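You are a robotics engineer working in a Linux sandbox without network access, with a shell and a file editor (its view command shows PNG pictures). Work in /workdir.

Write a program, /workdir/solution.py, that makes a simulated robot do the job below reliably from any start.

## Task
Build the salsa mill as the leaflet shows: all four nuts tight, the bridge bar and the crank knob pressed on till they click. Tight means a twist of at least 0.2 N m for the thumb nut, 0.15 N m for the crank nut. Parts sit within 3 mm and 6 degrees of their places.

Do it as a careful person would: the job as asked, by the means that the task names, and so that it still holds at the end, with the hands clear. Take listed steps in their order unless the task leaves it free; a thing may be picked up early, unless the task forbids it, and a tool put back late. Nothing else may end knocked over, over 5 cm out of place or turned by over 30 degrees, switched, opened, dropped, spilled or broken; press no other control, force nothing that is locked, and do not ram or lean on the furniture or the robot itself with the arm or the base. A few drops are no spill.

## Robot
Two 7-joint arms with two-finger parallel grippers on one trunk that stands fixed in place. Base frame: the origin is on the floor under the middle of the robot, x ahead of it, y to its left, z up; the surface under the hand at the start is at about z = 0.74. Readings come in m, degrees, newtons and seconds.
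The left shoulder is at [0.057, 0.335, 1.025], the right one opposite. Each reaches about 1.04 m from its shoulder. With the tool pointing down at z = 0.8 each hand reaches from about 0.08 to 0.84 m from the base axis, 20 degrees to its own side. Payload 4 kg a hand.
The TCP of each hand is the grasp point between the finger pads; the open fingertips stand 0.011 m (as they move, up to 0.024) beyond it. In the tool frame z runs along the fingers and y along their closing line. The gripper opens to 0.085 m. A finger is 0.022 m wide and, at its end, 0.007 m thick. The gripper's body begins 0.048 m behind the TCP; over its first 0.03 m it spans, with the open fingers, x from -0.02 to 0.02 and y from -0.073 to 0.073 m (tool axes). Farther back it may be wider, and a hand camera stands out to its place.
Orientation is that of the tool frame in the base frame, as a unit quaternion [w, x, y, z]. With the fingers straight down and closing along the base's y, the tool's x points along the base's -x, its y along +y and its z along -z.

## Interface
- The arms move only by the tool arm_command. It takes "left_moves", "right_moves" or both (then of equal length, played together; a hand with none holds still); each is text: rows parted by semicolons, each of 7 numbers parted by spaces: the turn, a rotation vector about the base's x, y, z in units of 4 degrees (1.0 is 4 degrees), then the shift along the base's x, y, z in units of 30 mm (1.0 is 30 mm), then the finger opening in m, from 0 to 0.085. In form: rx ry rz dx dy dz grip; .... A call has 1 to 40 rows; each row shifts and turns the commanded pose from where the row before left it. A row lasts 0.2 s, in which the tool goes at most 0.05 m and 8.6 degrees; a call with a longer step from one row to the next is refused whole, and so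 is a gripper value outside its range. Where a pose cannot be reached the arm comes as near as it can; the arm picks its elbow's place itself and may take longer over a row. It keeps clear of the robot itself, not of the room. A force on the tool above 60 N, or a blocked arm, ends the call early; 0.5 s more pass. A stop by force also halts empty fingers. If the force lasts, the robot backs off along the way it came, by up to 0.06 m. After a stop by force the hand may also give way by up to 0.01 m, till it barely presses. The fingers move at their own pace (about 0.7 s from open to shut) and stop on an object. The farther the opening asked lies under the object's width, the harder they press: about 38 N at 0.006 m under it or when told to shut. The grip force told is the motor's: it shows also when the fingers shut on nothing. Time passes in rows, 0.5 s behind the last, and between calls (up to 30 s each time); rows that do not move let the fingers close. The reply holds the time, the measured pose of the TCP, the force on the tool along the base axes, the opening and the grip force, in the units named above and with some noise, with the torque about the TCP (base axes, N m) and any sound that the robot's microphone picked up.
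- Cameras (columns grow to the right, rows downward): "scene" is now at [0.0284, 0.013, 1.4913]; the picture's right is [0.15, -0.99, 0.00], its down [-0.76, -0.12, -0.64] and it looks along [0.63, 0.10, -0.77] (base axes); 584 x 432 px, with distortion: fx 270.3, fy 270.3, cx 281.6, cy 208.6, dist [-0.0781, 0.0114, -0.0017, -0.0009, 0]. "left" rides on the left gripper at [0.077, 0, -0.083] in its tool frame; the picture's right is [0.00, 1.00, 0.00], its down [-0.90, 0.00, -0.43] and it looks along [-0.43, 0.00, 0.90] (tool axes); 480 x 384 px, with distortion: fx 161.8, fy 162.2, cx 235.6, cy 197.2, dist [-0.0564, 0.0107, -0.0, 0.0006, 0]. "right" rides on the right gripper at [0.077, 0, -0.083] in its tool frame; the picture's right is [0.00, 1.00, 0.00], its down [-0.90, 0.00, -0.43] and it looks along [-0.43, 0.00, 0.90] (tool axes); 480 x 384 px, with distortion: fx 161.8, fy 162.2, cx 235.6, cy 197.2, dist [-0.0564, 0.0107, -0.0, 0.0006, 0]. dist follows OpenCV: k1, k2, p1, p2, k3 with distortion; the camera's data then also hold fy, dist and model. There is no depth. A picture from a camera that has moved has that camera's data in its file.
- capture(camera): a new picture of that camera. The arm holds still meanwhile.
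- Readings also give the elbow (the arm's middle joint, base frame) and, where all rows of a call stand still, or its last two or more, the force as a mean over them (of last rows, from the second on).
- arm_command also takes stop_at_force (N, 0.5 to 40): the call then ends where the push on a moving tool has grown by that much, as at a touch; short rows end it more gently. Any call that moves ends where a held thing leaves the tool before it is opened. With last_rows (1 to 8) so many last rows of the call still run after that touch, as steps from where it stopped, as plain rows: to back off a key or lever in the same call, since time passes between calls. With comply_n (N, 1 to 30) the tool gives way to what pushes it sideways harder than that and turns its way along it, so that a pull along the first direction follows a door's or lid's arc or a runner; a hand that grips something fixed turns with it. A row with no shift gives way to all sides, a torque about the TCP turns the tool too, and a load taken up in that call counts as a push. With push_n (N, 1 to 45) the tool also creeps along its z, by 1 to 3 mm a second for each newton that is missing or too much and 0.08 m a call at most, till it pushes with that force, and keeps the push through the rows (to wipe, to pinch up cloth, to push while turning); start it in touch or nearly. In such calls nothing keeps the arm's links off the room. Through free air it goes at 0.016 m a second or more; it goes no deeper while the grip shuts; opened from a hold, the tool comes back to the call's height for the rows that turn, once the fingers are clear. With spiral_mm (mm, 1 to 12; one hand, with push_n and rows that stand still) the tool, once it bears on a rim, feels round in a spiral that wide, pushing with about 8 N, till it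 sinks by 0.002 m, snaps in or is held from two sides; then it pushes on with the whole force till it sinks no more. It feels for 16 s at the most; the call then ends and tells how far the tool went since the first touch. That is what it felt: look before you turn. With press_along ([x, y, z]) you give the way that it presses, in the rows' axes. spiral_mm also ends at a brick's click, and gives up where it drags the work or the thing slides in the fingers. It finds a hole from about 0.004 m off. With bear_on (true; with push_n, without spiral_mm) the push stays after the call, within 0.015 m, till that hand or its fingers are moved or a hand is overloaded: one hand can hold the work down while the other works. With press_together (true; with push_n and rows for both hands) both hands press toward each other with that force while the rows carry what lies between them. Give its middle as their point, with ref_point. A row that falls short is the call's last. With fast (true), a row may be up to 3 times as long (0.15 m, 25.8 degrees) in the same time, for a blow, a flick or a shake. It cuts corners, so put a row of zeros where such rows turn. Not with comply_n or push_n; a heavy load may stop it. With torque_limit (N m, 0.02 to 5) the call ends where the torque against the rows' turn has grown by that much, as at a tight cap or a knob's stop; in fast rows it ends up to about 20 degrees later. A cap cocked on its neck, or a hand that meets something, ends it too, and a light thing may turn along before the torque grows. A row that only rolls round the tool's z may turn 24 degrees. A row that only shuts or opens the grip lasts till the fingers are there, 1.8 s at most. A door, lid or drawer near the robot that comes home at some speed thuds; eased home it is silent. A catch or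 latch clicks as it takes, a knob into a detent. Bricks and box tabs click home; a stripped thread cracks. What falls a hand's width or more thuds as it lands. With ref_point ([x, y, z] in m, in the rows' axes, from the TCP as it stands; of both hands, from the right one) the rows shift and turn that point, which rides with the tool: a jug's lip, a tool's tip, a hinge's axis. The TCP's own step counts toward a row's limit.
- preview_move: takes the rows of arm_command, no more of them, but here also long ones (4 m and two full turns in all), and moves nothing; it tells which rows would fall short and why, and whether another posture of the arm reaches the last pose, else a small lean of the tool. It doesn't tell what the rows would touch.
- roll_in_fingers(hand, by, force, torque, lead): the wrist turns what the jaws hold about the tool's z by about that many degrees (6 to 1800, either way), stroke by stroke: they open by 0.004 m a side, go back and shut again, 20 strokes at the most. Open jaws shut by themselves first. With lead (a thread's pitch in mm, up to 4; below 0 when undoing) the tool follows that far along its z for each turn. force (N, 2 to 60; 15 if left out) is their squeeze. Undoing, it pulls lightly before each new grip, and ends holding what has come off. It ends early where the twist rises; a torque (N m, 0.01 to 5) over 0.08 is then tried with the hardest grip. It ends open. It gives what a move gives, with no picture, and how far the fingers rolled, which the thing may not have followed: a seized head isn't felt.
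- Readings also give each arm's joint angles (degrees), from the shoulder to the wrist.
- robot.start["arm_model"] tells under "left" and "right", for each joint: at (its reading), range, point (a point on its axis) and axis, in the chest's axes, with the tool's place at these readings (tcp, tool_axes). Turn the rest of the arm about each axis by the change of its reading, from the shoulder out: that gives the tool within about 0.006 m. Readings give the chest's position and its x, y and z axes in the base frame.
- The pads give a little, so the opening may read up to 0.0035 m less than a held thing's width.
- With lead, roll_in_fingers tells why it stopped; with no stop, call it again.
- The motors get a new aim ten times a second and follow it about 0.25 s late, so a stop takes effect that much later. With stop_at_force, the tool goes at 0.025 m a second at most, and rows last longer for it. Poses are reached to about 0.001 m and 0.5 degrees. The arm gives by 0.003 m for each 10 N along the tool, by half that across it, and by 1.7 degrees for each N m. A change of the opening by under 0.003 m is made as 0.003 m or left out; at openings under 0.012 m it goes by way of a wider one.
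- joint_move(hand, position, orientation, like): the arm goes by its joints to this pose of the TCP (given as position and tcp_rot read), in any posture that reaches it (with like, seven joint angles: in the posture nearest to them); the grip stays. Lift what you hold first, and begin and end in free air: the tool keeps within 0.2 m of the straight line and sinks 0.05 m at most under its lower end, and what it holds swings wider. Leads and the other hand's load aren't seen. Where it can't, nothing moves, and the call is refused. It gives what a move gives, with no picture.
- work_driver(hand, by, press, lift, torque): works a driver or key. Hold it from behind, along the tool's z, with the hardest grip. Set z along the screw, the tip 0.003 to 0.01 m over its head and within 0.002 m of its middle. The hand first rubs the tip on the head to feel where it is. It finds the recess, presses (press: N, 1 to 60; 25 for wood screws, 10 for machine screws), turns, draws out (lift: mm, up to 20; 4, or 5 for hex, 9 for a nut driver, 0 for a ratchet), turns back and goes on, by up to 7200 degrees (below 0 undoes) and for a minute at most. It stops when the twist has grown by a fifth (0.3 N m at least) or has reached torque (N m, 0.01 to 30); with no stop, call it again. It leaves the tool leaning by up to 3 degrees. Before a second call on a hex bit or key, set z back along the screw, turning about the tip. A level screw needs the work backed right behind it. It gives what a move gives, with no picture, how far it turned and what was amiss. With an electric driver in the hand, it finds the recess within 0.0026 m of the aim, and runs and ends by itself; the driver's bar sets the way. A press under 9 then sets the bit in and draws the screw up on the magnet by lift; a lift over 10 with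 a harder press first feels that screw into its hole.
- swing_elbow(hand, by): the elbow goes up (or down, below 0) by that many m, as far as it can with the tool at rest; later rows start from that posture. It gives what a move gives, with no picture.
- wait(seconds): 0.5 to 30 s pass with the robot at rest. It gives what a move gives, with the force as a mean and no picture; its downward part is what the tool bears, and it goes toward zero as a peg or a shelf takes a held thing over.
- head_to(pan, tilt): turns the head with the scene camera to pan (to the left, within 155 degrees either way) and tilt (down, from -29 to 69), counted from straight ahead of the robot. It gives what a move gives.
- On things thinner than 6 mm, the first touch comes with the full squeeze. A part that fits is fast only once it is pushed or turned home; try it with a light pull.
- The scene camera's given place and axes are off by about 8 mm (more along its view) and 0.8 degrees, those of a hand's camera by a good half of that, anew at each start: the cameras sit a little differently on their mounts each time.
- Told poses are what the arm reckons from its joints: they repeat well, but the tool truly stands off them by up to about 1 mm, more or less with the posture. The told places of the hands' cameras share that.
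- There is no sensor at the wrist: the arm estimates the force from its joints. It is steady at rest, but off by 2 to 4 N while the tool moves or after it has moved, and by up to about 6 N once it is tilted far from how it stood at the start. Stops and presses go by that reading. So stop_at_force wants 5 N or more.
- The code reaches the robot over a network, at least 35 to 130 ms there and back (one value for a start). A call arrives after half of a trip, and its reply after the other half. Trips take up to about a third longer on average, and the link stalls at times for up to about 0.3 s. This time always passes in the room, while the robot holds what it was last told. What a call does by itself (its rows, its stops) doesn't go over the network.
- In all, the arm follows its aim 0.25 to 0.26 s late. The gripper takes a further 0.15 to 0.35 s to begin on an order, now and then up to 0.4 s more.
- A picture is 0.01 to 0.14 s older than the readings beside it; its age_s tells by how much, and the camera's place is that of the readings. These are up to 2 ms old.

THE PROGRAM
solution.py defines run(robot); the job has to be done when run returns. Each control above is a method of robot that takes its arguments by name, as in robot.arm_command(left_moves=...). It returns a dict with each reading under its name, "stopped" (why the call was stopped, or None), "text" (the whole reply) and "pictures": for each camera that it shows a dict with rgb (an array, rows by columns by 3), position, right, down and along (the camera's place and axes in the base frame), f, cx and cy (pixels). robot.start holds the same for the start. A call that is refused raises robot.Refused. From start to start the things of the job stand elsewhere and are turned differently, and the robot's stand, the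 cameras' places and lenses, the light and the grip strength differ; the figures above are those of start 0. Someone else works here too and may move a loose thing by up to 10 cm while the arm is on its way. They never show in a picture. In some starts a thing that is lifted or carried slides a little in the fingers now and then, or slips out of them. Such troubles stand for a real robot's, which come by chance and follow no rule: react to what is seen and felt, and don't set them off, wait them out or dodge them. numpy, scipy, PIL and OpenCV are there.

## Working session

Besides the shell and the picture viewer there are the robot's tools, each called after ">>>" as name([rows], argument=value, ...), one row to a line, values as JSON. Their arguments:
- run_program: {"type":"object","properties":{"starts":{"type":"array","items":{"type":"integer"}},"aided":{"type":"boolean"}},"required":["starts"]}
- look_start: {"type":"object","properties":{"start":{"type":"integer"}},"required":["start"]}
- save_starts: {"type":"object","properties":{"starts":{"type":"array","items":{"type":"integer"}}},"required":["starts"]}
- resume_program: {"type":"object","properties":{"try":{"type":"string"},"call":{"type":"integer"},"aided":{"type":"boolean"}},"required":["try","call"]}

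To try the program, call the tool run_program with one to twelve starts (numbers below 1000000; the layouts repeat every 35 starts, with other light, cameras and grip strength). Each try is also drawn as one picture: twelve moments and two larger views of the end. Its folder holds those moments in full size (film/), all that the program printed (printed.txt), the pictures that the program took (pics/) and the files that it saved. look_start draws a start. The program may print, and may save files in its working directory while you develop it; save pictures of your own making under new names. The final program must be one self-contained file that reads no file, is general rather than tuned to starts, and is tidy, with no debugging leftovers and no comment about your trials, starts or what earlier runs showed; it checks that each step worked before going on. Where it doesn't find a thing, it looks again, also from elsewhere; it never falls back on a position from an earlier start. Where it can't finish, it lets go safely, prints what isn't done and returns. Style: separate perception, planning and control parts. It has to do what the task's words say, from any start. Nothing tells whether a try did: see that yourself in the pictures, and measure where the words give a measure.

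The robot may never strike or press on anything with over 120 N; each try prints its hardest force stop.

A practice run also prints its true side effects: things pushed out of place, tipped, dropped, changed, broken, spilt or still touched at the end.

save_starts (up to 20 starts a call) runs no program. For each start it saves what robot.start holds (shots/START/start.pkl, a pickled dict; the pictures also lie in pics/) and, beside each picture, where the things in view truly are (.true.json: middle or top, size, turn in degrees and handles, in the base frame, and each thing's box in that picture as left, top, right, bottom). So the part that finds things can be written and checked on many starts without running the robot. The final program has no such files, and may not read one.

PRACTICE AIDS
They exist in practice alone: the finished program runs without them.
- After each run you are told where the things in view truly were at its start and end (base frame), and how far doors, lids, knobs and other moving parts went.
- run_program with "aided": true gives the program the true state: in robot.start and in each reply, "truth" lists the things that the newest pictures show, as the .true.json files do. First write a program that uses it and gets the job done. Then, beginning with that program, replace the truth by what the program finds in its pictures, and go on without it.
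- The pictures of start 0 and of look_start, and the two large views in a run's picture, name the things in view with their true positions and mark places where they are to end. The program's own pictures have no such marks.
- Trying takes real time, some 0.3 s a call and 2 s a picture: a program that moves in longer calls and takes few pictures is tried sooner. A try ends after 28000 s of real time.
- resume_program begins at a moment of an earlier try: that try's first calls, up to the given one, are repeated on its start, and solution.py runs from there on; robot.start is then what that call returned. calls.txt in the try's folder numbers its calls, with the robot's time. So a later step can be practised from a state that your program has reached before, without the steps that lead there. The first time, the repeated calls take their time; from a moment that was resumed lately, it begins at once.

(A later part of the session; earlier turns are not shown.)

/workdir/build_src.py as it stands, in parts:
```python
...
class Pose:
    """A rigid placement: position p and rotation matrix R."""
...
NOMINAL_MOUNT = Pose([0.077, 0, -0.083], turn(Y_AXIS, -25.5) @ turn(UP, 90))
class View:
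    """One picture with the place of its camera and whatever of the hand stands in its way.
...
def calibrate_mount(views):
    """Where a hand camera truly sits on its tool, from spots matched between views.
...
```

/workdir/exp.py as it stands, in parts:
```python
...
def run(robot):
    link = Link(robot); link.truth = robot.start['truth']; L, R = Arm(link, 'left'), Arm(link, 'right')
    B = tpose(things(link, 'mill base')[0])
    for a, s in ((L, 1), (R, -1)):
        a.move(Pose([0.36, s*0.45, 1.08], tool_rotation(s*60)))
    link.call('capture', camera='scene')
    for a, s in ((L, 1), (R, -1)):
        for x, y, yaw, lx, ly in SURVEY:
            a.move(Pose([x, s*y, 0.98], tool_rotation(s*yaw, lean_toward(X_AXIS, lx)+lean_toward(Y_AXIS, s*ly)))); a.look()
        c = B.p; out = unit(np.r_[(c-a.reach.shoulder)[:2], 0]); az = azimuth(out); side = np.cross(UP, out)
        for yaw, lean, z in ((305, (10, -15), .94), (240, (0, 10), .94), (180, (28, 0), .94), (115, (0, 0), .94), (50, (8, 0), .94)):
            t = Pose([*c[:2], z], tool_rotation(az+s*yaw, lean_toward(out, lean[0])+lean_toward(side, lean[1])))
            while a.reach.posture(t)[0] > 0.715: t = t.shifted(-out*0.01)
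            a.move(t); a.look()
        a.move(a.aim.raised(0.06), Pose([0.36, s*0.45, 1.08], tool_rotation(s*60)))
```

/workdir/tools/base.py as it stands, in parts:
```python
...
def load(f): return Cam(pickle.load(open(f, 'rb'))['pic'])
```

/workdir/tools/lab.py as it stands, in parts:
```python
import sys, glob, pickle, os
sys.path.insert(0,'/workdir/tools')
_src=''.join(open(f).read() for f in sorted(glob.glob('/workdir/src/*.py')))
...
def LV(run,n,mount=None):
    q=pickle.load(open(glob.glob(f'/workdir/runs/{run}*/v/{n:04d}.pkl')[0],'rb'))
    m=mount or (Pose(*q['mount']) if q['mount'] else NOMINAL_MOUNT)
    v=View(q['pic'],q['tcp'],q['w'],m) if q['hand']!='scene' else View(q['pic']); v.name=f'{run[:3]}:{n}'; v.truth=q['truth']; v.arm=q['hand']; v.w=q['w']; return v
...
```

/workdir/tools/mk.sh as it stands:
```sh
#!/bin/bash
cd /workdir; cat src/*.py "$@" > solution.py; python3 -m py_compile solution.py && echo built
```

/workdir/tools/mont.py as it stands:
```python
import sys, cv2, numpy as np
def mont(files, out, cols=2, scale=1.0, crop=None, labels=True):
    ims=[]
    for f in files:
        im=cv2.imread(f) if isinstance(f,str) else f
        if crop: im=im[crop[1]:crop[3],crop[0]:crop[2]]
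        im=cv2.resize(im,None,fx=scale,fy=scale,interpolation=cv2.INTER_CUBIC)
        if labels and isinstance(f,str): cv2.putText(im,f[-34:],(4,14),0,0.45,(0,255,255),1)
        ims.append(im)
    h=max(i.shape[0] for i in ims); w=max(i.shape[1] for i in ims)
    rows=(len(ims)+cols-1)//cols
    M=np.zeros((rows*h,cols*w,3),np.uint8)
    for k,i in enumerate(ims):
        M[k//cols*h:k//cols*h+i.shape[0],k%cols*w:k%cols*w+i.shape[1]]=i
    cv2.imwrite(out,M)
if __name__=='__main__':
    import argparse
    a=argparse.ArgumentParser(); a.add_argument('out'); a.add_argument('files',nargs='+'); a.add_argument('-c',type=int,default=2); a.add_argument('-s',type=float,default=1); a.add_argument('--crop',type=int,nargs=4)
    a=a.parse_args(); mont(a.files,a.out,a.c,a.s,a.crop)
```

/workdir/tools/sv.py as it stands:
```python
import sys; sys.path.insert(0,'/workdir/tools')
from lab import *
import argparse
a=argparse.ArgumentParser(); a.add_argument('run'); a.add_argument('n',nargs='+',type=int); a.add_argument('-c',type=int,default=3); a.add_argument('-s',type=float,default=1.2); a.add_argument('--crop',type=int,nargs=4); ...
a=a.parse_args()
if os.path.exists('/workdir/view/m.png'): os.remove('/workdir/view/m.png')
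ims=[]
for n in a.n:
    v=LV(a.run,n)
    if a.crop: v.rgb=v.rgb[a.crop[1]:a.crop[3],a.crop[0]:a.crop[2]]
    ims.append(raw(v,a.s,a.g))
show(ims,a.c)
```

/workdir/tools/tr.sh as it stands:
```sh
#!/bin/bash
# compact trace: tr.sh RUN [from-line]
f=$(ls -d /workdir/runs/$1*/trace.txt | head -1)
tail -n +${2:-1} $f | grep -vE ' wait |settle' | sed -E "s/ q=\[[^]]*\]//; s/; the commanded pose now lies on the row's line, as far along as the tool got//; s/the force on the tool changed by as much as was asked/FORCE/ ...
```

View /workdir/view/m.png

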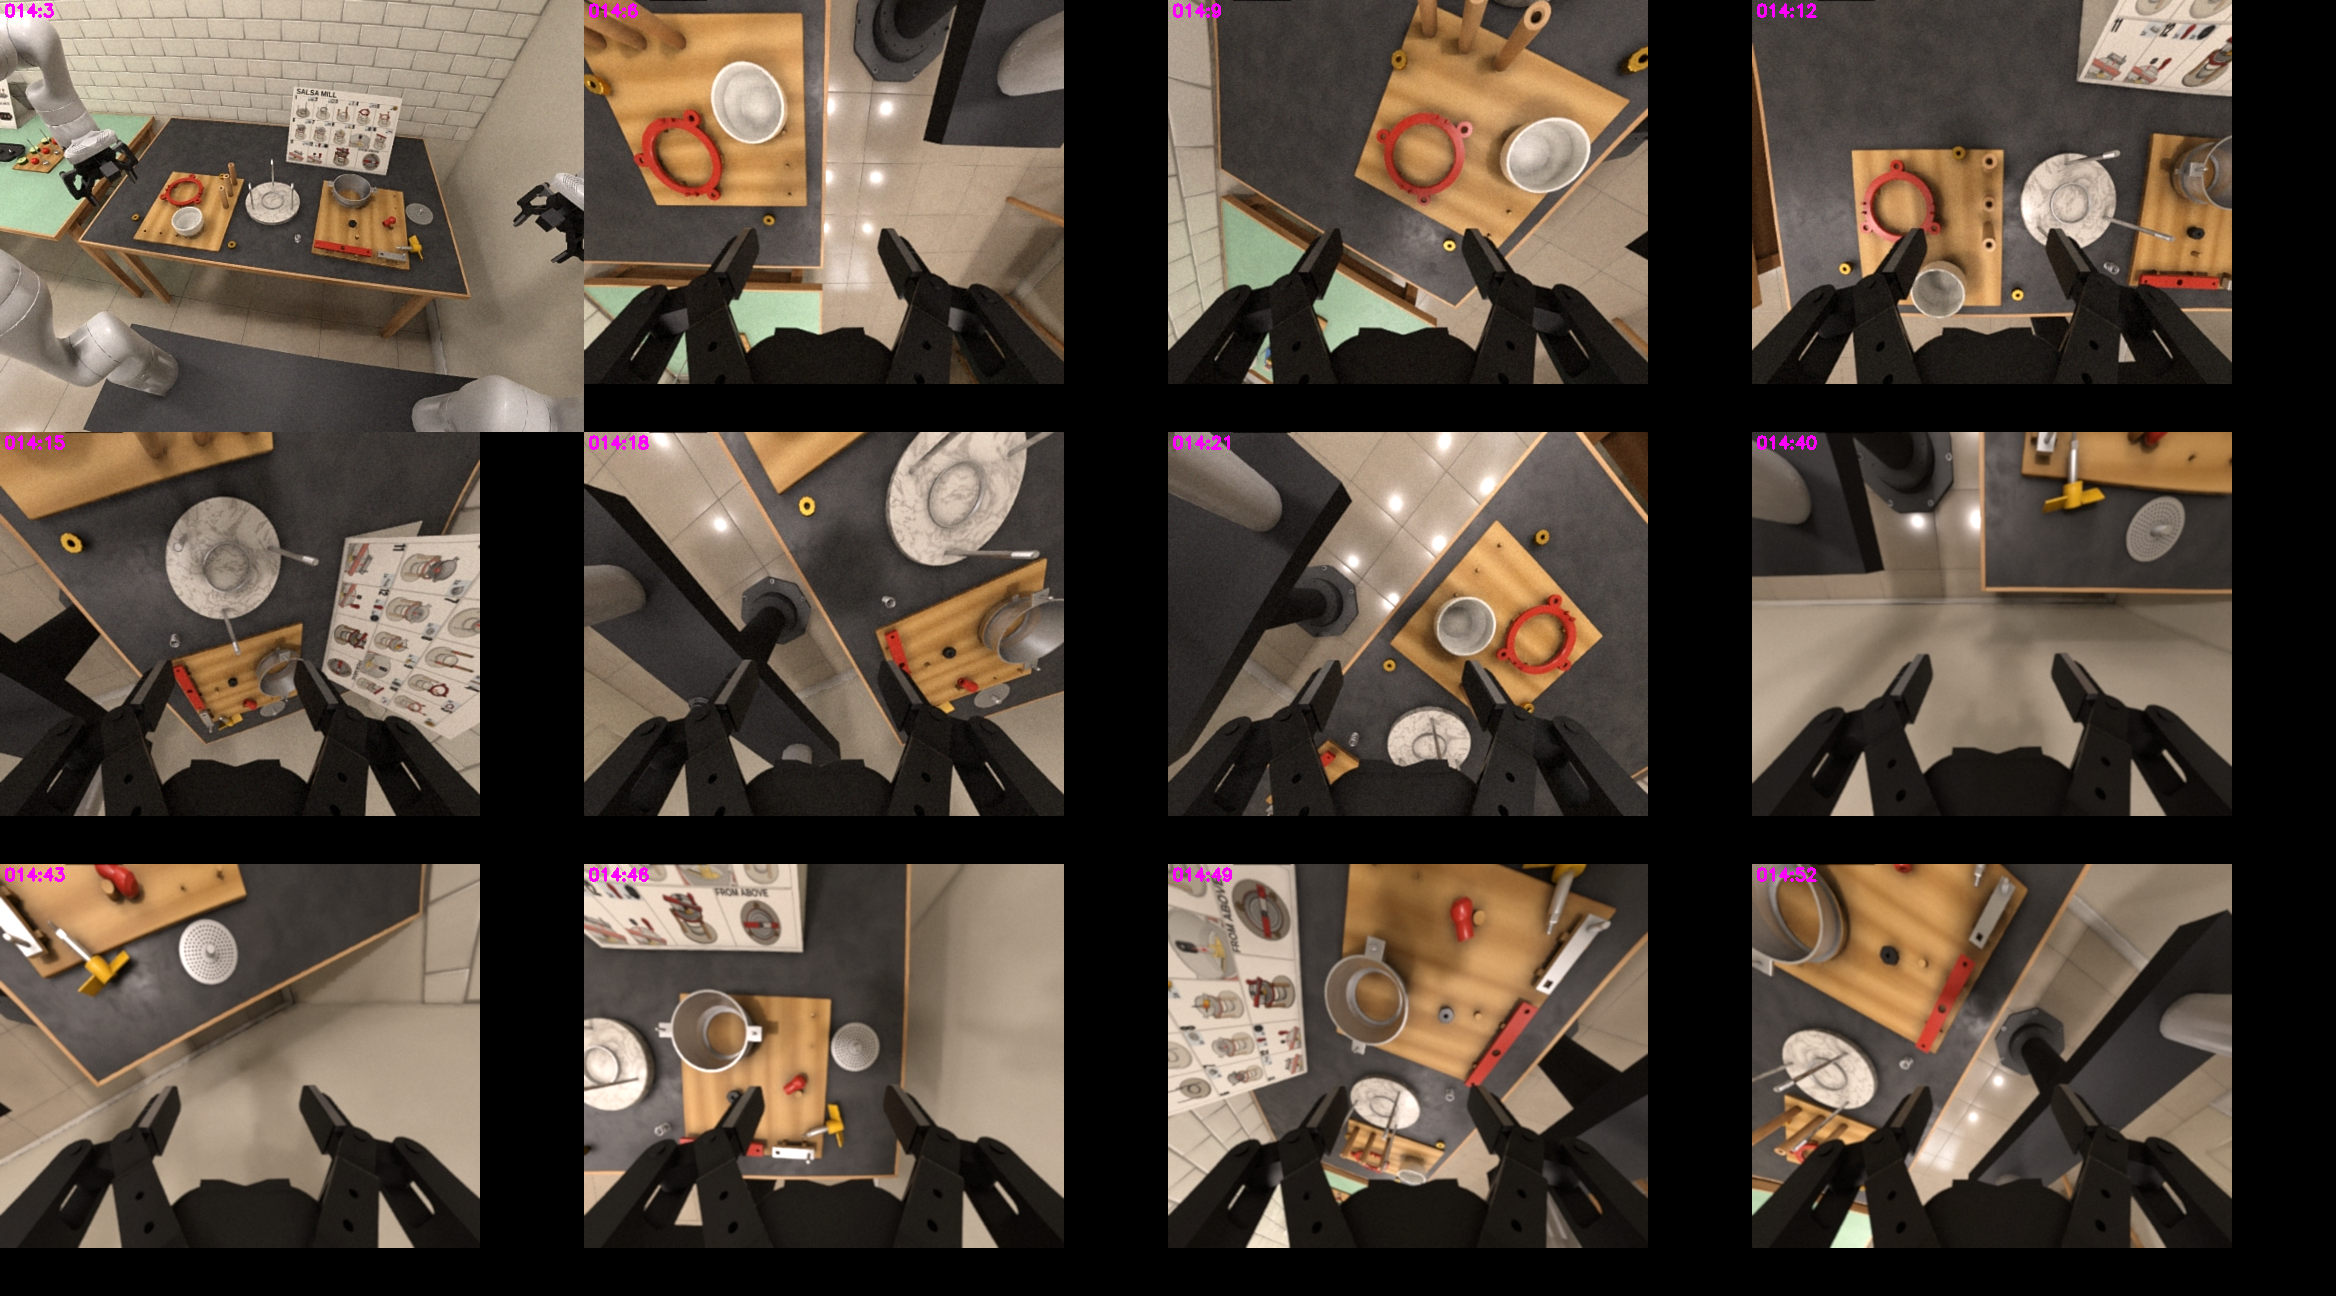

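```bash
cd /workdir && python3 - <<'EOF'
s=open('exp.py').read()
s=s.replace(s.split('\n')[0],"SURVEY = [(0.45, 0.42, 65, 0, 0), (0.60, 0.17, 110, 10, 0), (0.68, 0.31, 175, 20, 0), (0.58, 0.45, 240, 5, 15), (0.42, 0.17, 290, -10, 5)]").replace("Pose([x, s*y, 0.98]","Pose([x, 0.05+s*y, 0.98]")
open('exp.py','w').write(s)
EOF
tools/mk.sh tools/devx.py tools/x1.py exp.py
```

```text
built
```

>>> run_program(starts=[3,5,6,7,11,13,14,15,16,17,18,19], aided=true)

```text
start 3: the program ran to its end; ended at 88 s after 65 calls; force stops 0; side effects: none; picture: runs/015_start3/film.png
truly, at the start (base frame, m): mill base middle [0.588, 0.007, 0.814], turned -95.0 degrees; catch bowl middle [0.508, 0.251, 0.781], turned -95.0 degrees; mill leg middle [0.739, 0.195, 0.802], turned -95.0 degrees; mill leg middle [0.679, 0.201, 0.802], turned -95.0 degrees; mill leg middle [0.619, 0.206, 0.802], turned -95.0 degrees; carrier ring middle [0.686, 0.376, 0.772], turned -95.0 degrees; hopper middle [0.538, -0.275, 0.789], turned 22.0 degrees; sieve disc middle [0.396, -0.008, 0.753], turned -71.0 degrees; paddle rotor middle [0.469, -0.429, 0.795], turned -3.0 degrees; coil spring middle [0.733, -0.283, 0.751], turned 63.0 degrees; crank arm middle [0.382, -0.387, 0.78], turned -92.0 degrees; thumb nut middle [0.524, 0.511, 0.748], turned -169.0 degrees; thumb nut middle [0.54, 0.402, 0.76], turned -60.0 degrees; thumb nut middle [0.35, 0.223, 0.748], turned -13.0 degrees; bridge bar middle [0.388, -0.233, 0.768], turned -92.0 degrees; crank nut middle [0.714, -0.472, 0.748], turned 135.0 degrees
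truly, at the end (base frame, m): mill base middle [0.588, 0.007, 0.814], turned -95.0 degrees; catch bowl middle [0.508, 0.251, 0.781], turned -95.0 degrees; mill leg middle [0.739, 0.195, 0.802], turned -95.0 degrees; mill leg middle [0.679, 0.201, 0.802], turned -95.0 degrees; mill leg middle [0.619, 0.206, 0.802], turned -95.0 degrees; carrier ring middle [0.686, 0.376, 0.772], turned -95.0 degrees; hopper middle [0.538, -0.275, 0.789], turned 22.0 degrees; sieve disc middle [0.396, -0.008, 0.753], turned -71.0 degrees; paddle rotor middle [0.469, -0.429, 0.795], turned -3.0 degrees; coil spring middle [0.733, -0.283, 0.751], turned 63.0 degrees; crank arm middle [0.382, -0.387, 0.78], turned -92.0 degrees; thumb nut middle [0.524, 0.511, 0.748], turned -169.0 degrees; thumb nut middle [0.54, 0.402, 0.76], turned -60.0 degrees; thumb nut middle [0.35, 0.223, 0.748], turned -13.0 degrees; bridge bar middle [0.388, -0.233, 0.768], turned -92.0 degrees; crank nut middle [0.714, -0.472, 0.748], turned 135.0 degrees

start 5: the program ran to its end; ended at 89 s after 65 calls; force stops 0; side effects: none; picture: runs/015_start5/film.png
truly, at the start (base frame, m): mill base middle [0.563, 0.151, 0.814], turned -88.0 degrees; catch bowl middle [0.474, 0.419, 0.781], turned 111.0 degrees; mill leg middle [0.755, 0.405, 0.802], turned -74.0 degrees; mill leg middle [0.697, 0.389, 0.802], turned -74.0 degrees; mill leg middle [0.639, 0.373, 0.802], turned -74.0 degrees; carrier ring middle [0.642, 0.555, 0.772], turned -74.0 degrees; hopper middle [0.621, -0.112, 0.789], turned -88.0 degrees; sieve disc middle [0.475, -0.07, 0.765], turned -88.0 degrees; paddle rotor middle [0.439, -0.383, 0.753], turned -48.0 degrees; coil spring middle [0.416, 0.081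, 0.751], turned 124.0 degrees; crank arm middle [0.389, -0.265, 0.78], turned -88.0 degrees; thumb nut middle [0.35, 0.542, 0.748], turned 176.0 degrees; thumb nut middle [0.374, 0.245, 0.748], turned -16.0 degrees; thumb nut middle [0.356, 0.604, 0.748], turned -100.0 degrees; bridge bar middle [0.384, -0.111, 0.768], turned -88.0 degrees; crank nut middle [0.501, -0.228, 0.76], turned -170.0 degrees
truly, at the end (base frame, m): mill base middle [0.563, 0.151, 0.814], turned -88.0 degrees; catch bowl middle [0.474, 0.419, 0.781], turned 111.0 degrees; mill leg middle [0.755, 0.405, 0.802], turned -74.0 degrees; mill leg middle [0.697, 0.389, 0.802], turned -74.0 degrees; mill leg middle [0.639, 0.373, 0.802], turned -74.0 degrees; carrier ring middle [0.642, 0.555, 0.772], turned -74.0 degrees; hopper middle [0.621, -0.112, 0.789], turned -88.0 degrees; sieve disc middle [0.475, -0.07, 0.765], turned -88.0 degrees; paddle rotor middle [0.439, -0.383, 0.753], turned -48.0 degrees; coil spring middle [0.416, 0.081, 0.751], turned 124.0 degrees; crank arm middle [0.389, -0.265, 0.78], turned -88.0 degrees; thumb nut middle [0.35, 0.542, 0.748], turned 176.0 degrees; thumb nut middle [0.374, 0.245, 0.748], turned -16.0 degrees; thumb nut middle [0.356, 0.604, 0.748], turned -100.0 degrees; bridge bar middle [0.384, -0.111, 0.768], turned -88.0 degrees; crank nut middle [0.501, -0.228, 0.76], turned -170.0 degrees

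start 6: the program ran to its end; ended at 91 s after 66 calls; force stops 0; side effects: none; picture: runs/015_start6/film.png
truly, at the start (base frame, m): mill base middle [0.575, 0.15, 0.814], turned -90.0 degrees; catch bowl middle [0.554, 0.343, 0.781], turned 26.0 degrees; mill leg middle [0.782, 0.39, 0.802], turned -75.0 degrees; mill leg middle [0.724, 0.375, 0.802], turned -75.0 degrees; mill leg middle [0.666, 0.359, 0.802], turned -75.0 degrees; carrier ring middle [0.671, 0.542, 0.772], turned -75.0 degrees; hopper middle [0.637, -0.09, 0.789], turned -90.0 degrees; sieve disc middle [0.494, -0.02, 0.765], turned -170.0 degrees; paddle rotor middle [0.634, -0.343, 0.783], turned -135.0 degrees; coil spring middle [0.405, 0.196, 0.751], turned -59.0 degrees; crank arm middle [0.4, -0.234, 0.78], turned -90.0 degrees; thumb nut middle [0.527, 0.589, 0.76], turned -47.0 degrees; thumb nut middle [0.546, 0.51, 0.76], turned -116.0 degrees; thumb nut middle [0.466, 0.548, 0.76], turned -11.0 degrees; bridge bar middle [0.4, -0.08, 0.768], turned -90.0 degrees; crank nut middle [0.461, -0.19, 0.76], turned -49.0 degrees
truly, at the end (base frame, m): mill base middle [0.575, 0.15, 0.814], turned -90.0 degrees; catch bowl middle [0.554, 0.343, 0.781], turned 26.0 degrees; mill leg middle [0.782, 0.39, 0.802], turned -75.0 degrees; mill leg middle [0.724, 0.375, 0.802], turned -75.0 degrees; mill leg middle [0.666, 0.359, 0.802], turned -75.0 degrees; carrier ring middle [0.671, 0.542, 0.772], turned -75.0 degrees; hopper middle [0.637, -0.09, 0.789], turned -90.0 degrees; sieve disc middle [0.494, -0.02, 0.765], turned -170.0 degrees; paddle rotor middle [0.634, -0.343, 0.783], turned -135.0 degrees; coil spring middle [0.405, 0.196, 0.751], turned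 -59.0 degrees; crank arm middle [0.4, -0.234, 0.78], turned -90.0 degrees; thumb nut middle [0.527, 0.589, 0.76], turned -47.0 degrees; thumb nut middle [0.546, 0.51, 0.76], turned -116.0 degrees; thumb nut middle [0.466, 0.548, 0.76], turned -11.0 degrees; bridge bar middle [0.4, -0.08, 0.768], turned -90.0 degrees; crank nut middle [0.461, -0.19, 0.76], turned -49.0 degrees

start 7: the program ran to its end; ended at 82 s after 65 calls; force stops 0; side effects: none; picture: runs/015_start7/film.png
truly, at the start (base frame, m): mill base middle [0.625, 0.1, 0.814], turned -90.0 degrees; catch bowl middle [0.48, 0.291, 0.781], turned -70.0 degrees; mill leg middle [0.73, 0.265, 0.802], turned -90.0 degrees; mill leg middle [0.67, 0.265, 0.802], turned -90.0 degrees; mill leg middle [0.61, 0.265, 0.802], turned -90.0 degrees; carrier ring middle [0.662, 0.44, 0.772], turned -90.0 degrees; hopper middle [0.659, -0.156, 0.789], turned -86.0 degrees; sieve disc middle [0.446, 0.081, 0.753], turned -3.0 degrees; paddle rotor middle [0.576, -0.362, 0.795], turned 174.0 degrees; coil spring middle [0.521, -0.257, 0.763], turned 33.0 degrees; crank arm middle [0.441, -0.337, 0.78], turned -88.0 degrees; thumb nut middle [0.575, 0.572, 0.748], turned 36.0 degrees; thumb nut middle [0.518, 0.499, 0.76], turned 101.0 degrees; thumb nut middle [0.419, 0.192, 0.748], turned -168.0 degrees; bridge bar middle [0.437, -0.183, 0.768], turned -88.0 degrees; crank nut middle [0.727, -0.305, 0.76], turned 0.0 degrees
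truly, at the end (base frame, m): mill base middle [0.625, 0.1, 0.814], turned -90.0 degrees; catch bowl middle [0.48, 0.291, 0.781], turned -70.0 degrees; mill leg middle [0.73, 0.265, 0.802], turned -90.0 degrees; mill leg middle [0.67, 0.265, 0.802], turned -90.0 degrees; mill leg middle [0.61, 0.265, 0.802], turned -90.0 degrees; carrier ring middle [0.662, 0.44, 0.772], turned -90.0 degrees; hopper middle [0.659, -0.156, 0.789], turned -86.0 degrees; sieve disc middle [0.446, 0.081, 0.753], turned -3.0 degrees; paddle rotor middle [0.576, -0.362, 0.795], turned 174.0 degrees; coil spring middle [0.521, -0.257, 0.763], turned 33.0 degrees; crank arm middle [0.441, -0.337, 0.78], turned -88.0 degrees; thumb nut middle [0.575, 0.572, 0.748], turned 36.0 degrees; thumb nut middle [0.518, 0.499, 0.76], turned 101.0 degrees; thumb nut middle [0.419, 0.192, 0.748], turned -168.0 degrees; bridge bar middle [0.437, -0.183, 0.768], turned -88.0 degrees; crank nut middle [0.727, -0.305, 0.76], turned 0.0 degrees

start 11: the program ran to its end; ended at 87 s after 65 calls; force stops 0; side effects: none; picture: runs/015_start11/film.png
truly, at the start (base frame, m): mill base middle [0.544, 0.101, 0.814], turned -89.0 degrees; catch bowl middle [0.348, 0.243, 0.781], turned 49.0 degrees; mill leg middle [0.636, 0.272, 0.802], turned -85.0 degrees; mill leg middle [0.576, 0.267, 0.802], turned -85.0 degrees; mill leg middle [0.516, 0.262, 0.802], turned -85.0 degrees; carrier ring middle [0.553, 0.441, 0.772], turned -85.0 degrees; hopper middle [0.614, -0.101, 0.789], turned -5.0 degrees; sieve disc middle [0.438, -0.093, 0.765], turned -91.0 degrees; paddle rotor middle [0.431, -0.285, 0.795], turned 26.0 degrees; coil spring middle [0.435, -0.343, 0.763],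 turned 162.0 degrees; crank arm middle [0.34, -0.282, 0.78], turned -91.0 degrees; thumb nut middle [0.306, 0.45, 0.753], turned 75.0 degrees; thumb nut middle [0.418, 0.495, 0.76], turned 50.0 degrees; thumb nut middle [0.311, 0.375, 0.751], turned 41.0 degrees; bridge bar middle [0.344, -0.128, 0.768], turned -91.0 degrees; crank nut middle [0.502, -0.359, 0.752], turned -172.0 degrees
truly, at the end (base frame, m): mill base middle [0.544, 0.101, 0.814], turned -89.0 degrees; catch bowl middle [0.348, 0.243, 0.781], turned 49.0 degrees; mill leg middle [0.636, 0.272, 0.802], turned -85.0 degrees; mill leg middle [0.576, 0.267, 0.802], turned -85.0 degrees; mill leg middle [0.516, 0.262, 0.802], turned -85.0 degrees; carrier ring middle [0.553, 0.441, 0.772], turned -85.0 degrees; hopper middle [0.614, -0.101, 0.789], turned -5.0 degrees; sieve disc middle [0.438, -0.093, 0.765], turned -91.0 degrees; paddle rotor middle [0.431, -0.285, 0.795], turned 26.0 degrees; coil spring middle [0.435, -0.343, 0.763], turned 162.0 degrees; crank arm middle [0.34, -0.282, 0.78], turned -91.0 degrees; thumb nut middle [0.306, 0.45, 0.753], turned 75.0 degrees; thumb nut middle [0.418, 0.495, 0.76], turned 50.0 degrees; thumb nut middle [0.311, 0.375, 0.751], turned 41.0 degrees; bridge bar middle [0.344, -0.128, 0.768], turned -91.0 degrees; crank nut middle [0.502, -0.359, 0.752], turned -172.0 degrees

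start 13: the program ran to its end; ended at 91 s after 65 calls; force stops 0; side effects: none; picture: runs/015_start13/film.png
truly, at the start (base frame, m): mill base middle [0.701, 0.04, 0.814], turned -91.0 degrees; catch bowl middle [0.543, 0.29, 0.781], turned -106.0 degrees; mill leg middle [0.811, 0.213, 0.802], turned -98.0 degrees; mill leg middle [0.751, 0.222, 0.802], turned -98.0 degrees; mill leg middle [0.692, 0.23, 0.802], turned -98.0 degrees; carrier ring middle [0.768, 0.396, 0.772], turned -98.0 degrees; hopper middle [0.737, -0.19, 0.789], turned -90.0 degrees; sieve disc middle [0.489, 0.079, 0.753], turned 149.0 degrees; paddle rotor middle [0.763, -0.339, 0.795], turned -155.0 degrees; coil spring middle [0.449, -0.259, 0.751], turned 74.0 degrees; crank arm middle [0.5, -0.334, 0.78], turned -90.0 degrees; thumb nut middle [0.651, 0.394, 0.76], turned 0.0 degrees; thumb nut middle [0.642, 0.536, 0.753], turned 11.0 degrees; thumb nut middle [0.593, 0.37, 0.76], turned 175.0 degrees; bridge bar middle [0.5, -0.18, 0.768], turned -90.0 degrees; crank knob middle [0.781, -0.422, 0.753], turned -18.0 degrees
truly, at the end (base frame, m): mill base middle [0.701, 0.04, 0.814], turned -91.0 degrees; catch bowl middle [0.543, 0.29, 0.781], turned -106.0 degrees; mill leg middle [0.811, 0.213, 0.802], turned -98.0 degrees; mill leg middle [0.751, 0.222, 0.802], turned -98.0 degrees; mill leg middle [0.692, 0.23, 0.802], turned -98.0 degrees; carrier ring middle [0.768, 0.396, 0.772], turned -98.0 degrees; hopper middle [0.737, -0.19, 0.789], turned -90.0 degrees; sieve disc middle [0.489, 0.079, 0.753], turned 149.0 degrees; paddle rotor middle [0.763, -0.339, 0.795], turned -155.0 degrees; coil spring middle [0.449, -0.259, 0.751],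 turned 74.0 degrees; crank arm middle [0.5, -0.334, 0.78], turned -90.0 degrees; thumb nut middle [0.651, 0.394, 0.76], turned 0.0 degrees; thumb nut middle [0.642, 0.536, 0.753], turned 11.0 degrees; thumb nut middle [0.593, 0.37, 0.76], turned 175.0 degrees; bridge bar middle [0.5, -0.18, 0.768], turned -90.0 degrees; crank nut middle [0.843, -0.16, 0.748], turned -8.0 degrees

start 14: the program ran to its end; ended at 93 s after 65 calls; force stops 0; side effects: none; picture: runs/015_start14/film.png
truly, at the start (base frame, m): mill base middle [0.644, -0.003, 0.814], turned -89.0 degrees; catch bowl middle [0.543, 0.274, 0.781], turned -105.0 degrees; mill leg middle [0.761, 0.178, 0.802], turned -105.0 degrees; mill leg middle [0.703, 0.194, 0.802], turned -105.0 degrees; mill leg middle [0.645, 0.21, 0.802], turned -105.0 degrees; carrier ring middle [0.741, 0.365, 0.772], turned -105.0 degrees; hopper middle [0.705, -0.196, 0.789], turned -177.0 degrees; sieve disc middle [0.543, -0.192, 0.765], turned -90.0 degrees; paddle rotor middle [0.532, -0.439, 0.795], turned -25.0 degrees; coil spring middle [0.43, -0.095, 0.751], turned 59.0 degrees; crank arm middle [0.45, -0.384, 0.78], turned -90.0 degrees; thumb nut middle [0.568, 0.45, 0.76], turned -70.0 degrees; thumb nut middle [0.617, 0.354, 0.76], turned 59.0 degrees; thumb nut middle [0.478, 0.103, 0.748], turned -44.0 degrees; bridge bar middle [0.45, -0.23, 0.768], turned -90.0 degrees; crank nut middle [0.631, -0.493, 0.748], turned 92.0 degrees
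truly, at the end (base frame, m): mill base middle [0.644, -0.003, 0.814], turned -89.0 degrees; catch bowl middle [0.543, 0.274, 0.781], turned -105.0 degrees; mill leg middle [0.761, 0.178, 0.802], turned -105.0 degrees; mill leg middle [0.703, 0.194, 0.802], turned -105.0 degrees; mill leg middle [0.645, 0.21, 0.802], turned -105.0 degrees; carrier ring middle [0.741, 0.365, 0.772], turned -105.0 degrees; hopper middle [0.705, -0.196, 0.789], turned -177.0 degrees; sieve disc middle [0.543, -0.192, 0.765], turned -90.0 degrees; paddle rotor middle [0.532, -0.439, 0.795], turned -25.0 degrees; coil spring middle [0.43, -0.095, 0.751], turned 59.0 degrees; crank arm middle [0.45, -0.384, 0.78], turned -90.0 degrees; thumb nut middle [0.568, 0.45, 0.76], turned -70.0 degrees; thumb nut middle [0.617, 0.354, 0.76], turned 59.0 degrees; thumb nut middle [0.478, 0.103, 0.748], turned -44.0 degrees; bridge bar middle [0.45, -0.23, 0.768], turned -90.0 degrees; crank nut middle [0.631, -0.493, 0.748], turned 92.0 degrees

start 15: the program ran to its end; ended at 88 s after 65 calls; force stops 0; side effects: none; picture: runs/015_start15/film.png
truly, at the start (base frame, m): mill base middle [0.592, -0.038, 0.814], turned -92.0 degrees; catch bowl middle [0.397, 0.0, 0.769], turned 79.0 degrees; mill leg middle [0.73, 0.131, 0.802], turned -102.0 degrees; mill leg middle [0.671, 0.143, 0.802], turned -102.0 degrees; mill leg middle [0.613, 0.155, 0.802], turned -102.0 degrees; carrier ring middle [0.698, 0.316, 0.772], turned -102.0 degrees; hopper middle [0.667, -0.284, 0.789], turned -92.0 degrees; sieve disc middle [0.525, -0.231, 0.765], turned -92.0 degrees; paddle rotor middle [0.515, -0.544, 0.783], turned 128.0 degrees; coil spring middle [0.398, -0.105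, 0.751], turned 155.0 degrees; crank arm middle [0.424, -0.419, 0.78], turned -92.0 degrees; thumb nut middle [0.425, 0.218, 0.751], turned -120.0 degrees; thumb nut middle [0.602, 0.431, 0.76], turned 169.0 degrees; thumb nut middle [0.546, 0.346, 0.76], turned 156.0 degrees; bridge bar middle [0.43, -0.265, 0.768], turned -92.0 degrees; crank nut middle [0.606, -0.403, 0.76], turned 153.0 degrees
truly, at the end (base frame, m): mill base middle [0.592, -0.038, 0.814], turned -92.0 degrees; catch bowl middle [0.397, 0.0, 0.769], turned 79.0 degrees; mill leg middle [0.73, 0.131, 0.802], turned -102.0 degrees; mill leg middle [0.671, 0.143, 0.802], turned -102.0 degrees; mill leg middle [0.613, 0.155, 0.802], turned -102.0 degrees; carrier ring middle [0.698, 0.316, 0.772], turned -102.0 degrees; hopper middle [0.667, -0.284, 0.789], turned -92.0 degrees; sieve disc middle [0.525, -0.231, 0.765], turned -92.0 degrees; paddle rotor middle [0.515, -0.544, 0.783], turned 128.0 degrees; coil spring middle [0.398, -0.105, 0.751], turned 155.0 degrees; crank arm middle [0.424, -0.419, 0.78], turned -92.0 degrees; thumb nut middle [0.425, 0.218, 0.751], turned -120.0 degrees; thumb nut middle [0.602, 0.431, 0.76], turned 169.0 degrees; thumb nut middle [0.546, 0.346, 0.76], turned 156.0 degrees; bridge bar middle [0.43, -0.265, 0.768], turned -92.0 degrees; crank nut middle [0.606, -0.403, 0.76], turned 153.0 degrees

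start 16: the program ran to its end; ended at 90 s after 65 calls; force stops 0; side effects: none; picture: runs/015_start16/film.png
truly, at the start (base frame, m): mill base middle [0.49, 0.06, 0.814], turned -3.0 degrees; catch bowl middle [0.496, 0.265, 0.781], turned 102.0 degrees; mill leg middle [0.785, 0.215, 0.802], turned -91.0 degrees; mill leg middle [0.725, 0.216, 0.802], turned -91.0 degrees; mill leg middle [0.665, 0.218, 0.802], turned -91.0 degrees; carrier ring middle [0.72, 0.391, 0.772], turned -91.0 degrees; hopper middle [0.704, -0.207, 0.789], turned 95.0 degrees; sieve disc middle [0.751, 0.046, 0.753], turned 32.0 degrees; paddle rotor middle [0.57, -0.433, 0.783], turned -89.0 degrees; coil spring middle [0.646, -0.449, 0.751], turned -110.0 degrees; crank arm middle [0.461, -0.326, 0.78], turned -89.0 degrees; thumb nut middle [0.746, 0.266, 0.76], turned 151.0 degrees; thumb nut middle [0.515, 0.551, 0.748], turned -23.0 degrees; thumb nut middle [0.603, 0.214, 0.76], turned -14.0 degrees; bridge bar middle [0.459, -0.172, 0.768], turned -89.0 degrees; crank nut middle [0.77, -0.395, 0.752], turned -151.0 degrees
truly, at the end (base frame, m): mill base middle [0.49, 0.06, 0.814], turned -3.0 degrees; catch bowl middle [0.496, 0.265, 0.781], turned 102.0 degrees; mill leg middle [0.785, 0.215, 0.802], turned -91.0 degrees; mill leg middle [0.725, 0.216, 0.802], turned -91.0 degrees; mill leg middle [0.665, 0.218, 0.802], turned -91.0 degrees; carrier ring middle [0.72, 0.391, 0.772], turned -91.0 degrees; hopper middle [0.704, -0.207, 0.789], turned 95.0 degrees; sieve disc middle [0.751, 0.046, 0.753], turned 32.0 degrees; paddle rotor middle [0.57, -0.433, 0.783], turned -89.0 degrees; coil spring middle [0.646, -0.449, 0.751],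 turned -110.0 degrees; crank arm middle [0.461, -0.326, 0.78], turned -89.0 degrees; thumb nut middle [0.746, 0.266, 0.76], turned 151.0 degrees; thumb nut middle [0.515, 0.551, 0.748], turned -23.0 degrees; thumb nut middle [0.603, 0.214, 0.76], turned -14.0 degrees; bridge bar middle [0.459, -0.172, 0.768], turned -89.0 degrees; crank nut middle [0.77, -0.395, 0.752], turned -151.0 degrees

start 17: the program ran to its end; ended at 89 s after 65 calls; force stops 0; side effects: none; picture: runs/015_start17/film.png
truly, at the start (base frame, m): mill base middle [0.638, 0.095, 0.814], turned -84.0 degrees; catch bowl middle [0.442, 0.257, 0.781], turned 101.0 degrees; mill leg middle [0.738, 0.253, 0.802], turned -95.0 degrees; mill leg middle [0.678, 0.259, 0.802], turned -95.0 degrees; mill leg middle [0.618, 0.265, 0.802], turned -95.0 degrees; carrier ring middle [0.686, 0.434, 0.772], turned -95.0 degrees; hopper middle [0.687, -0.14, 0.789], turned -90.0 degrees; sieve disc middle [0.543, -0.092, 0.765], turned -90.0 degrees; paddle rotor middle [0.632, -0.264, 0.795], turned -1.0 degrees; coil spring middle [0.399, -0.187, 0.751], turned 95.0 degrees; crank arm middle [0.45, -0.284, 0.78], turned -90.0 degrees; thumb nut middle [0.564, 0.444, 0.76], turned -120.0 degrees; thumb nut middle [0.482, 0.132, 0.748], turned -9.0 degrees; thumb nut middle [0.562, 0.529, 0.76], turned 142.0 degrees; bridge bar middle [0.45, -0.13, 0.768], turned -90.0 degrees; crank nut middle [0.536, -0.245, 0.76], turned -94.0 degrees
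truly, at the end (base frame, m): mill base middle [0.638, 0.095, 0.814], turned -84.0 degrees; catch bowl middle [0.442, 0.257, 0.781], turned 101.0 degrees; mill leg middle [0.738, 0.253, 0.802], turned -95.0 degrees; mill leg middle [0.678, 0.259, 0.802], turned -95.0 degrees; mill leg middle [0.618, 0.265, 0.802], turned -95.0 degrees; carrier ring middle [0.686, 0.434, 0.772], turned -95.0 degrees; hopper middle [0.687, -0.14, 0.789], turned -90.0 degrees; sieve disc middle [0.543, -0.092, 0.765], turned -90.0 degrees; paddle rotor middle [0.632, -0.264, 0.795], turned -1.0 degrees; coil spring middle [0.399, -0.187, 0.751], turned 95.0 degrees; crank arm middle [0.45, -0.284, 0.78], turned -90.0 degrees; thumb nut middle [0.564, 0.444, 0.76], turned -120.0 degrees; thumb nut middle [0.482, 0.132, 0.748], turned -9.0 degrees; thumb nut middle [0.562, 0.529, 0.76], turned 142.0 degrees; bridge bar middle [0.45, -0.13, 0.768], turned -90.0 degrees; crank nut middle [0.536, -0.245, 0.76], turned -94.0 degrees

start 18: the program ran to its end; ended at 89 s after 65 calls; force stops 0; side effects: none; picture: runs/015_start18/film.png
truly, at the start (base frame, m): mill base middle [0.612, -0.002, 0.814], turned 176.0 degrees; catch bowl middle [0.476, 0.227, 0.781], turned 177.0 degrees; mill leg middle [0.762, 0.203, 0.802], turned -91.0 degrees; mill leg middle [0.702, 0.203, 0.802], turned -91.0 degrees; mill leg middle [0.642, 0.204, 0.802], turned -91.0 degrees; carrier ring middle [0.695, 0.378, 0.772], turned -91.0 degrees; hopper middle [0.722, -0.28, 0.789], turned -90.0 degrees; sieve disc middle [0.543, -0.192, 0.765], turned -90.0 degrees; paddle rotor middle [0.712, -0.461, 0.792], turned -65.0 degrees; coil spring middle [0.59, -0.48, 0.751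], turned -105.0 degrees; crank arm middle [0.45, -0.384, 0.78], turned -90.0 degrees; thumb nut middle [0.523, 0.502, 0.748], turned 163.0 degrees; thumb nut middle [0.692, 0.244, 0.76], turned 106.0 degrees; thumb nut middle [0.471, 0.041, 0.748], turned -159.0 degrees; bridge bar middle [0.45, -0.23, 0.768], turned -90.0 degrees; crank nut middle [0.403, -0.405, 0.748], turned -163.0 degrees
truly, at the end (base frame, m): mill base middle [0.612, -0.002, 0.814], turned 176.0 degrees; catch bowl middle [0.476, 0.227, 0.781], turned 177.0 degrees; mill leg middle [0.762, 0.203, 0.802], turned -91.0 degrees; mill leg middle [0.702, 0.203, 0.802], turned -91.0 degrees; mill leg middle [0.642, 0.204, 0.802], turned -91.0 degrees; carrier ring middle [0.695, 0.378, 0.772], turned -91.0 degrees; hopper middle [0.722, -0.28, 0.789], turned -90.0 degrees; sieve disc middle [0.543, -0.192, 0.765], turned -90.0 degrees; paddle rotor middle [0.712, -0.461, 0.792], turned -65.0 degrees; coil spring middle [0.59, -0.48, 0.751], turned -105.0 degrees; crank arm middle [0.45, -0.384, 0.78], turned -90.0 degrees; thumb nut middle [0.523, 0.502, 0.748], turned 163.0 degrees; thumb nut middle [0.692, 0.244, 0.76], turned 106.0 degrees; thumb nut middle [0.471, 0.041, 0.748], turned -159.0 degrees; bridge bar middle [0.45, -0.23, 0.768], turned -90.0 degrees; crank nut middle [0.403, -0.405, 0.748], turned -163.0 degrees

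start 19: the program ran to its end; ended at 88 s after 65 calls; force stops 0; side effects: none; picture: runs/015_start19/film.png
truly, at the start (base frame, m): mill base middle [0.579, 0.096, 0.814], turned -90.0 degrees; catch bowl middle [0.441, 0.314, 0.781], turned -86.0 degrees; mill leg middle [0.678, 0.294, 0.802], turned -86.0 degrees; mill leg middle [0.618, 0.29, 0.802], turned -86.0 degrees; mill leg middle [0.558, 0.286, 0.802], turned -86.0 degrees; carrier ring middle [0.598, 0.464, 0.772], turned -86.0 degrees; hopper middle [0.615, -0.238, 0.789], turned 170.0 degrees; sieve disc middle [0.505, -0.091, 0.765], turned -93.0 degrees; paddle rotor middle [0.448, -0.303, 0.795], turned 98.0 degrees; coil spring middle [0.663, -0.05, 0.763], turned -9.0 degrees; crank arm middle [0.403, -0.278, 0.78], turned -93.0 degrees; thumb nut middle [0.358, 0.254, 0.748], turned -114.0 degrees; thumb nut middle [0.454, 0.443, 0.76], turned 0.0 degrees; thumb nut middle [0.745, 0.346, 0.748], turned 178.0 degrees; bridge bar middle [0.41, -0.124, 0.768], turned -93.0 degrees; crank nut middle [0.666, -0.406, 0.748], turned -34.0 degrees
truly, at the end (base frame, m): mill base middle [0.579, 0.096, 0.814], turned -90.0 degrees; catch bowl middle [0.441, 0.314, 0.781], turned -86.0 degrees; mill leg middle [0.678, 0.294, 0.802], turned -86.0 degrees; mill leg middle [0.618, 0.29, 0.802], turned -86.0 degrees; mill leg middle [0.558, 0.286, 0.802], turned -86.0 degrees; carrier ring middle [0.598, 0.464, 0.772], turned -86.0 degrees; hopper middle [0.615, -0.238, 0.789], turned 170.0 degrees; sieve disc middle [0.505, -0.091, 0.765], turned -93.0 degrees; paddle rotor middle [0.448, -0.303, 0.795], turned 98.0 degrees; coil spring middle [0.663, -0.05, 0.763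], turned -9.0 degrees; crank arm middle [0.403, -0.278, 0.78], turned -93.0 degrees; thumb nut middle [0.358, 0.254, 0.748], turned -114.0 degrees; thumb nut middle [0.454, 0.443, 0.76], turned 0.0 degrees; thumb nut middle [0.745, 0.346, 0.748], turned 178.0 degrees; bridge bar middle [0.41, -0.124, 0.768], turned -93.0 degrees; crank nut middle [0.666, -0.406, 0.748], turned -34.0 degrees
```

```bash
cd /workdir; grep -HE 'stopped|reach|heard' runs/015*/trace.txt | cut -c1-300 | head -5
```

```text
(no output)
```

```bash
cd /workdir && cat > tools/mkdata.py <<'EOF'
import sys; sys.path.insert(0,'/workdir/tools')
from lab import *
import time
D={}
for d in sorted(glob.glob('/workdir/runs/01[45]_start*')):
    run=os.path.basename(d); s=int(run.split('start')[1])
    vs=[LV(run+'/../'+run,int(os.path.basename(f)[:4])) if 0 else None for f in []]
    recs=[pickle.load(open(f,'rb')) for f in sorted(glob.glob(d+'/v/*.pkl'))]
    truth={}
    for q in recs:
        for t in q['truth'] or []: truth[(t['name'],tuple(np.round(t['centre'],2)))]=t
    out={'truth':list(truth.values()),'run':run}; line=f'{s:2d} n={len(truth)}'
    for h in ('left','right'):
        V=[View(q['pic'],q['tcp'],q['w']) for q in recs if q['hand']==h]; t0=time.time()
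        m,sd=calibrate_mount(V); dt=time.time()-t0; m1,sd1=calibrate_mount(V[:-5]); m2,sd2=calibrate_mount(V[-5:])
        out[h]=(m.p,m.R); f=lambda a:str(((a.p-m.p)*1e3).round(1))
        line+=f' | {((m.p-NOMINAL_MOUNT.p)*1e3).round(1)} {sd*1e3:.1f} surv{f(m1)} {sd1*1e3:.1f} base{f(m2)} {sd2*1e3:.1f}'
    print(line.replace('  ',' '),round(dt,1),flush=True); D[s]=out
pickle.dump(D,open('/workdir/tools/data.pkl','wb'))
EOF
cat >> tools/lab.py <<'EOF'
NAMES={'mill base':'base','catch bowl':'bowl','mill leg':'leg','carrier ring':'ring','hopper':'hopper','sieve disc':'sieve','paddle rotor':'rotor','coil spring':'spring','crank arm':'crank','thumb nut':'thumb nut','bridge bar':'bar','crank nut':'crank nut','crank knob':'knob'}
def data(s):
    D=pickle.load(open('/workdir/tools/data.pkl','rb'))[s]; V=[]
    for f in sorted(glob.glob(f"/workdir/runs/{D['run']}/v/*.pkl")):
        q=pickle.load(open(f,'rb'))
        if q['hand']!='scene':
            v=View(q['pic'],q['tcp'],q['w'],Pose(*D[q['hand']])); v.name=f"{s}:{int(f[-8:-4])}"; v.arm=q['hand']; V.append(v)
    return V,[dict(t,kind=NAMES[t['name']]) for t in D['truth'] if t['name'] in NAMES]
STARTS=[0,1,2,3,4,5,6,7,11,13,14,15,16,17,18,19]
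EOF
python3 tools/mkdata.py
```

```text
 0 n=17 | [-2.3 -0.1 5.8] 0.4 surv[ 0.3 0.1 -1.4] 2.9 base[-2. -0.2 1.5] 14.3 | [-6.4 -2.1 3. ] 0.6 surv[ 1.1 -0.4 22. ] 4.6 base[-0.5 -0.1 0. ] 0.9 2.5
 1 n=16 | [-0.4 4.9 -2.6] 0.5 surv[0.2 0.3 0.3] 2.5 base[ 20.5  1.2 -23.3] 32.5 | [-4.1 -3.2 6.9] 0.7 surv[ -3.9 -15.1 48.6] 4.0 base[-1.2 -0.1 -0.3] 1.0 3.3
 2 n=16 | [-2.7 1.1 3.4] 0.7 surv[ 0.1 0.5 -0.7] 3.6 base[ 4.2 0.3 -4.4] 19.0 | [-4.5 -5.6 0.7] 0.7 surv[ 0.6 -1.3 1.2] 3.0 base[ 5.4 -0.2 -5. ] 19.6 3.6
 4 n=16 | [1.6 4.4 0.2] 0.4 surv[ 3.3 -0.4 -6.1] 5.0 base[-18.5 -0.9 18.7] 11.4 | [ 0.6  1.1 -10. ] 0.8 surv[ 0.2 -0.3 -0.2] 4.6 base[-5.2 0.2 5.6] 19.3 3.6
11 n=16 | [1.4 0.8 1.1] 0.6 surv[-0.1 -0.3 -5.3] 17.4 base[ 7.1 -0.7 -6.5] 24.5 | [-1.3 0.3 2.4] 0.8 surv[-0.1 0.6 4.1] 1.9 base[ 8. -0.1 -8.5] 22.5 3.7
13 n=17 | [-4.  2.  5.8] 0.6 surv[ 4.6  1.1 -16.7] 4.3 base[0.6 0.1 0.1] 1.1 | [6.1 1.5 0.9] 0.6 surv[-0.6 -0.2 1.5] 2.1 base[ 0.3 -0.2 -0.1] 1.4 4.8
14 n=16 | [-4.6 2.9 6.6] 0.6 surv[-1.7 -1.5 -3.3] 2.6 base[ 0.5 0.1 -0.3] 20.0 | [-1.7 4.2 2.6] 0.5 surv[0.1 0.7 1. ] 1.7 base[ 6.5 0.3 -7.4] 18.8 2.7
15 n=16 | [ 4. -1. -5.9] 0.6 surv[-5.9 -3.9 10.6] 5.4 base[-1.3 0.1 1.6] 21.0 | [-0.2 -5.4 0.2] 0.5 surv[-0.2 -0.1 -0.7] 1.3 base[-0. -0.1 -0.8] 19.0 3.5
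16 n=16 | [ 2.1  0.7 -10.9] 0.7 surv[-2.3 -1.5 -5. ] 6.0 base[-5.6 0.1 6.6] 17.4 | [-2.  0. -7.7] 0.6 surv[ 0.9 -0.1 0.4] 1.7 base[ 2.2 -0.1 -2.9] 24.6 2.8
17 n=16 | [-0.2 5.2 -1.8] 0.4 surv[ 0.1 -0.2 -3.3] 2.3 base[ 9.3 0.8 -9.8] 23.1 | [ 3.9 1.9 -7.3] 0.6 surv[-0. -0.5 1.9] 1.4 base[ 1.3 -0.3 -0.2] 1.0 2.8
18 n=16 | [-6.6 0.1 5.6] 0.6 surv[ -1.1  4.5 -13.1] 5.2 base[ 7.8 0.1 -8.6] 17.6 | [ 0.4 -1.4 -1.6] 0.6 surv[-0.  0.2 -0.6] 1.5 base[ 2.6 -0.2 -2.2] 20.6 2.5
19 n=16 | [-1.8 -6.3 -7. ] 0.4 surv[ 2.8 -0. -3.7] 2.4 base[-3.2 0.2 3.4] 19.0 | [ 3.3 -3.1 -2.4] 0.7 surv[-0.3 0.  0.6] 1.2 base[-5.4 -0.1 4.5] 18.8 2.7
 3 n=16 | [3.3 1.7 3.1] 0.5 surv[-0.9 -1.5 -0. ] 5.2 base[ 5.3 0.2 -5. ] 21.6 | [-6.5 -3.5 -0.5] 0.5 surv[ 0.1 0.3 -1.8] 1.4 base[ 8.4 -0.3 -9.4] 24.0 2.8
 5 n=16 | [-1.3 -0.  0.7] 0.6 surv[-0.6 -0.4 -1.8] 3.8 base[-2.8 0.1 1.7] 17.5 | [-0.5 -2.8 6.3] 0.7 surv[-0.2 -0.5 0.1] 1.7 base[-1.  0.4 0.3] 1.8 2.7
 6 n=16 | [ 2.2 0.4 -5.2] 0.5 surv[ 1.  0.3 -0.8] 2.3 base[-1.2 -0.  1.8] 18.1 | [ 3.1 0. -1.5] 0.7 surv[ 0.1 -0.5 3.8] 1.9 base[-0.1 0.  0. ] 1.1 3.1
 7 n=16 | [-2.8 0.8 8. ] 0.6 surv[17.5 6.7 25.8] 4.8 base[ 2.1 -0. -1.8] 20.2 | [0.9 1.1 1.6] 0.7 surv[-0.2 -0.2 2.6] 2.0 base[-0.4 0.1 -0.7] 1.0 3.0
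```

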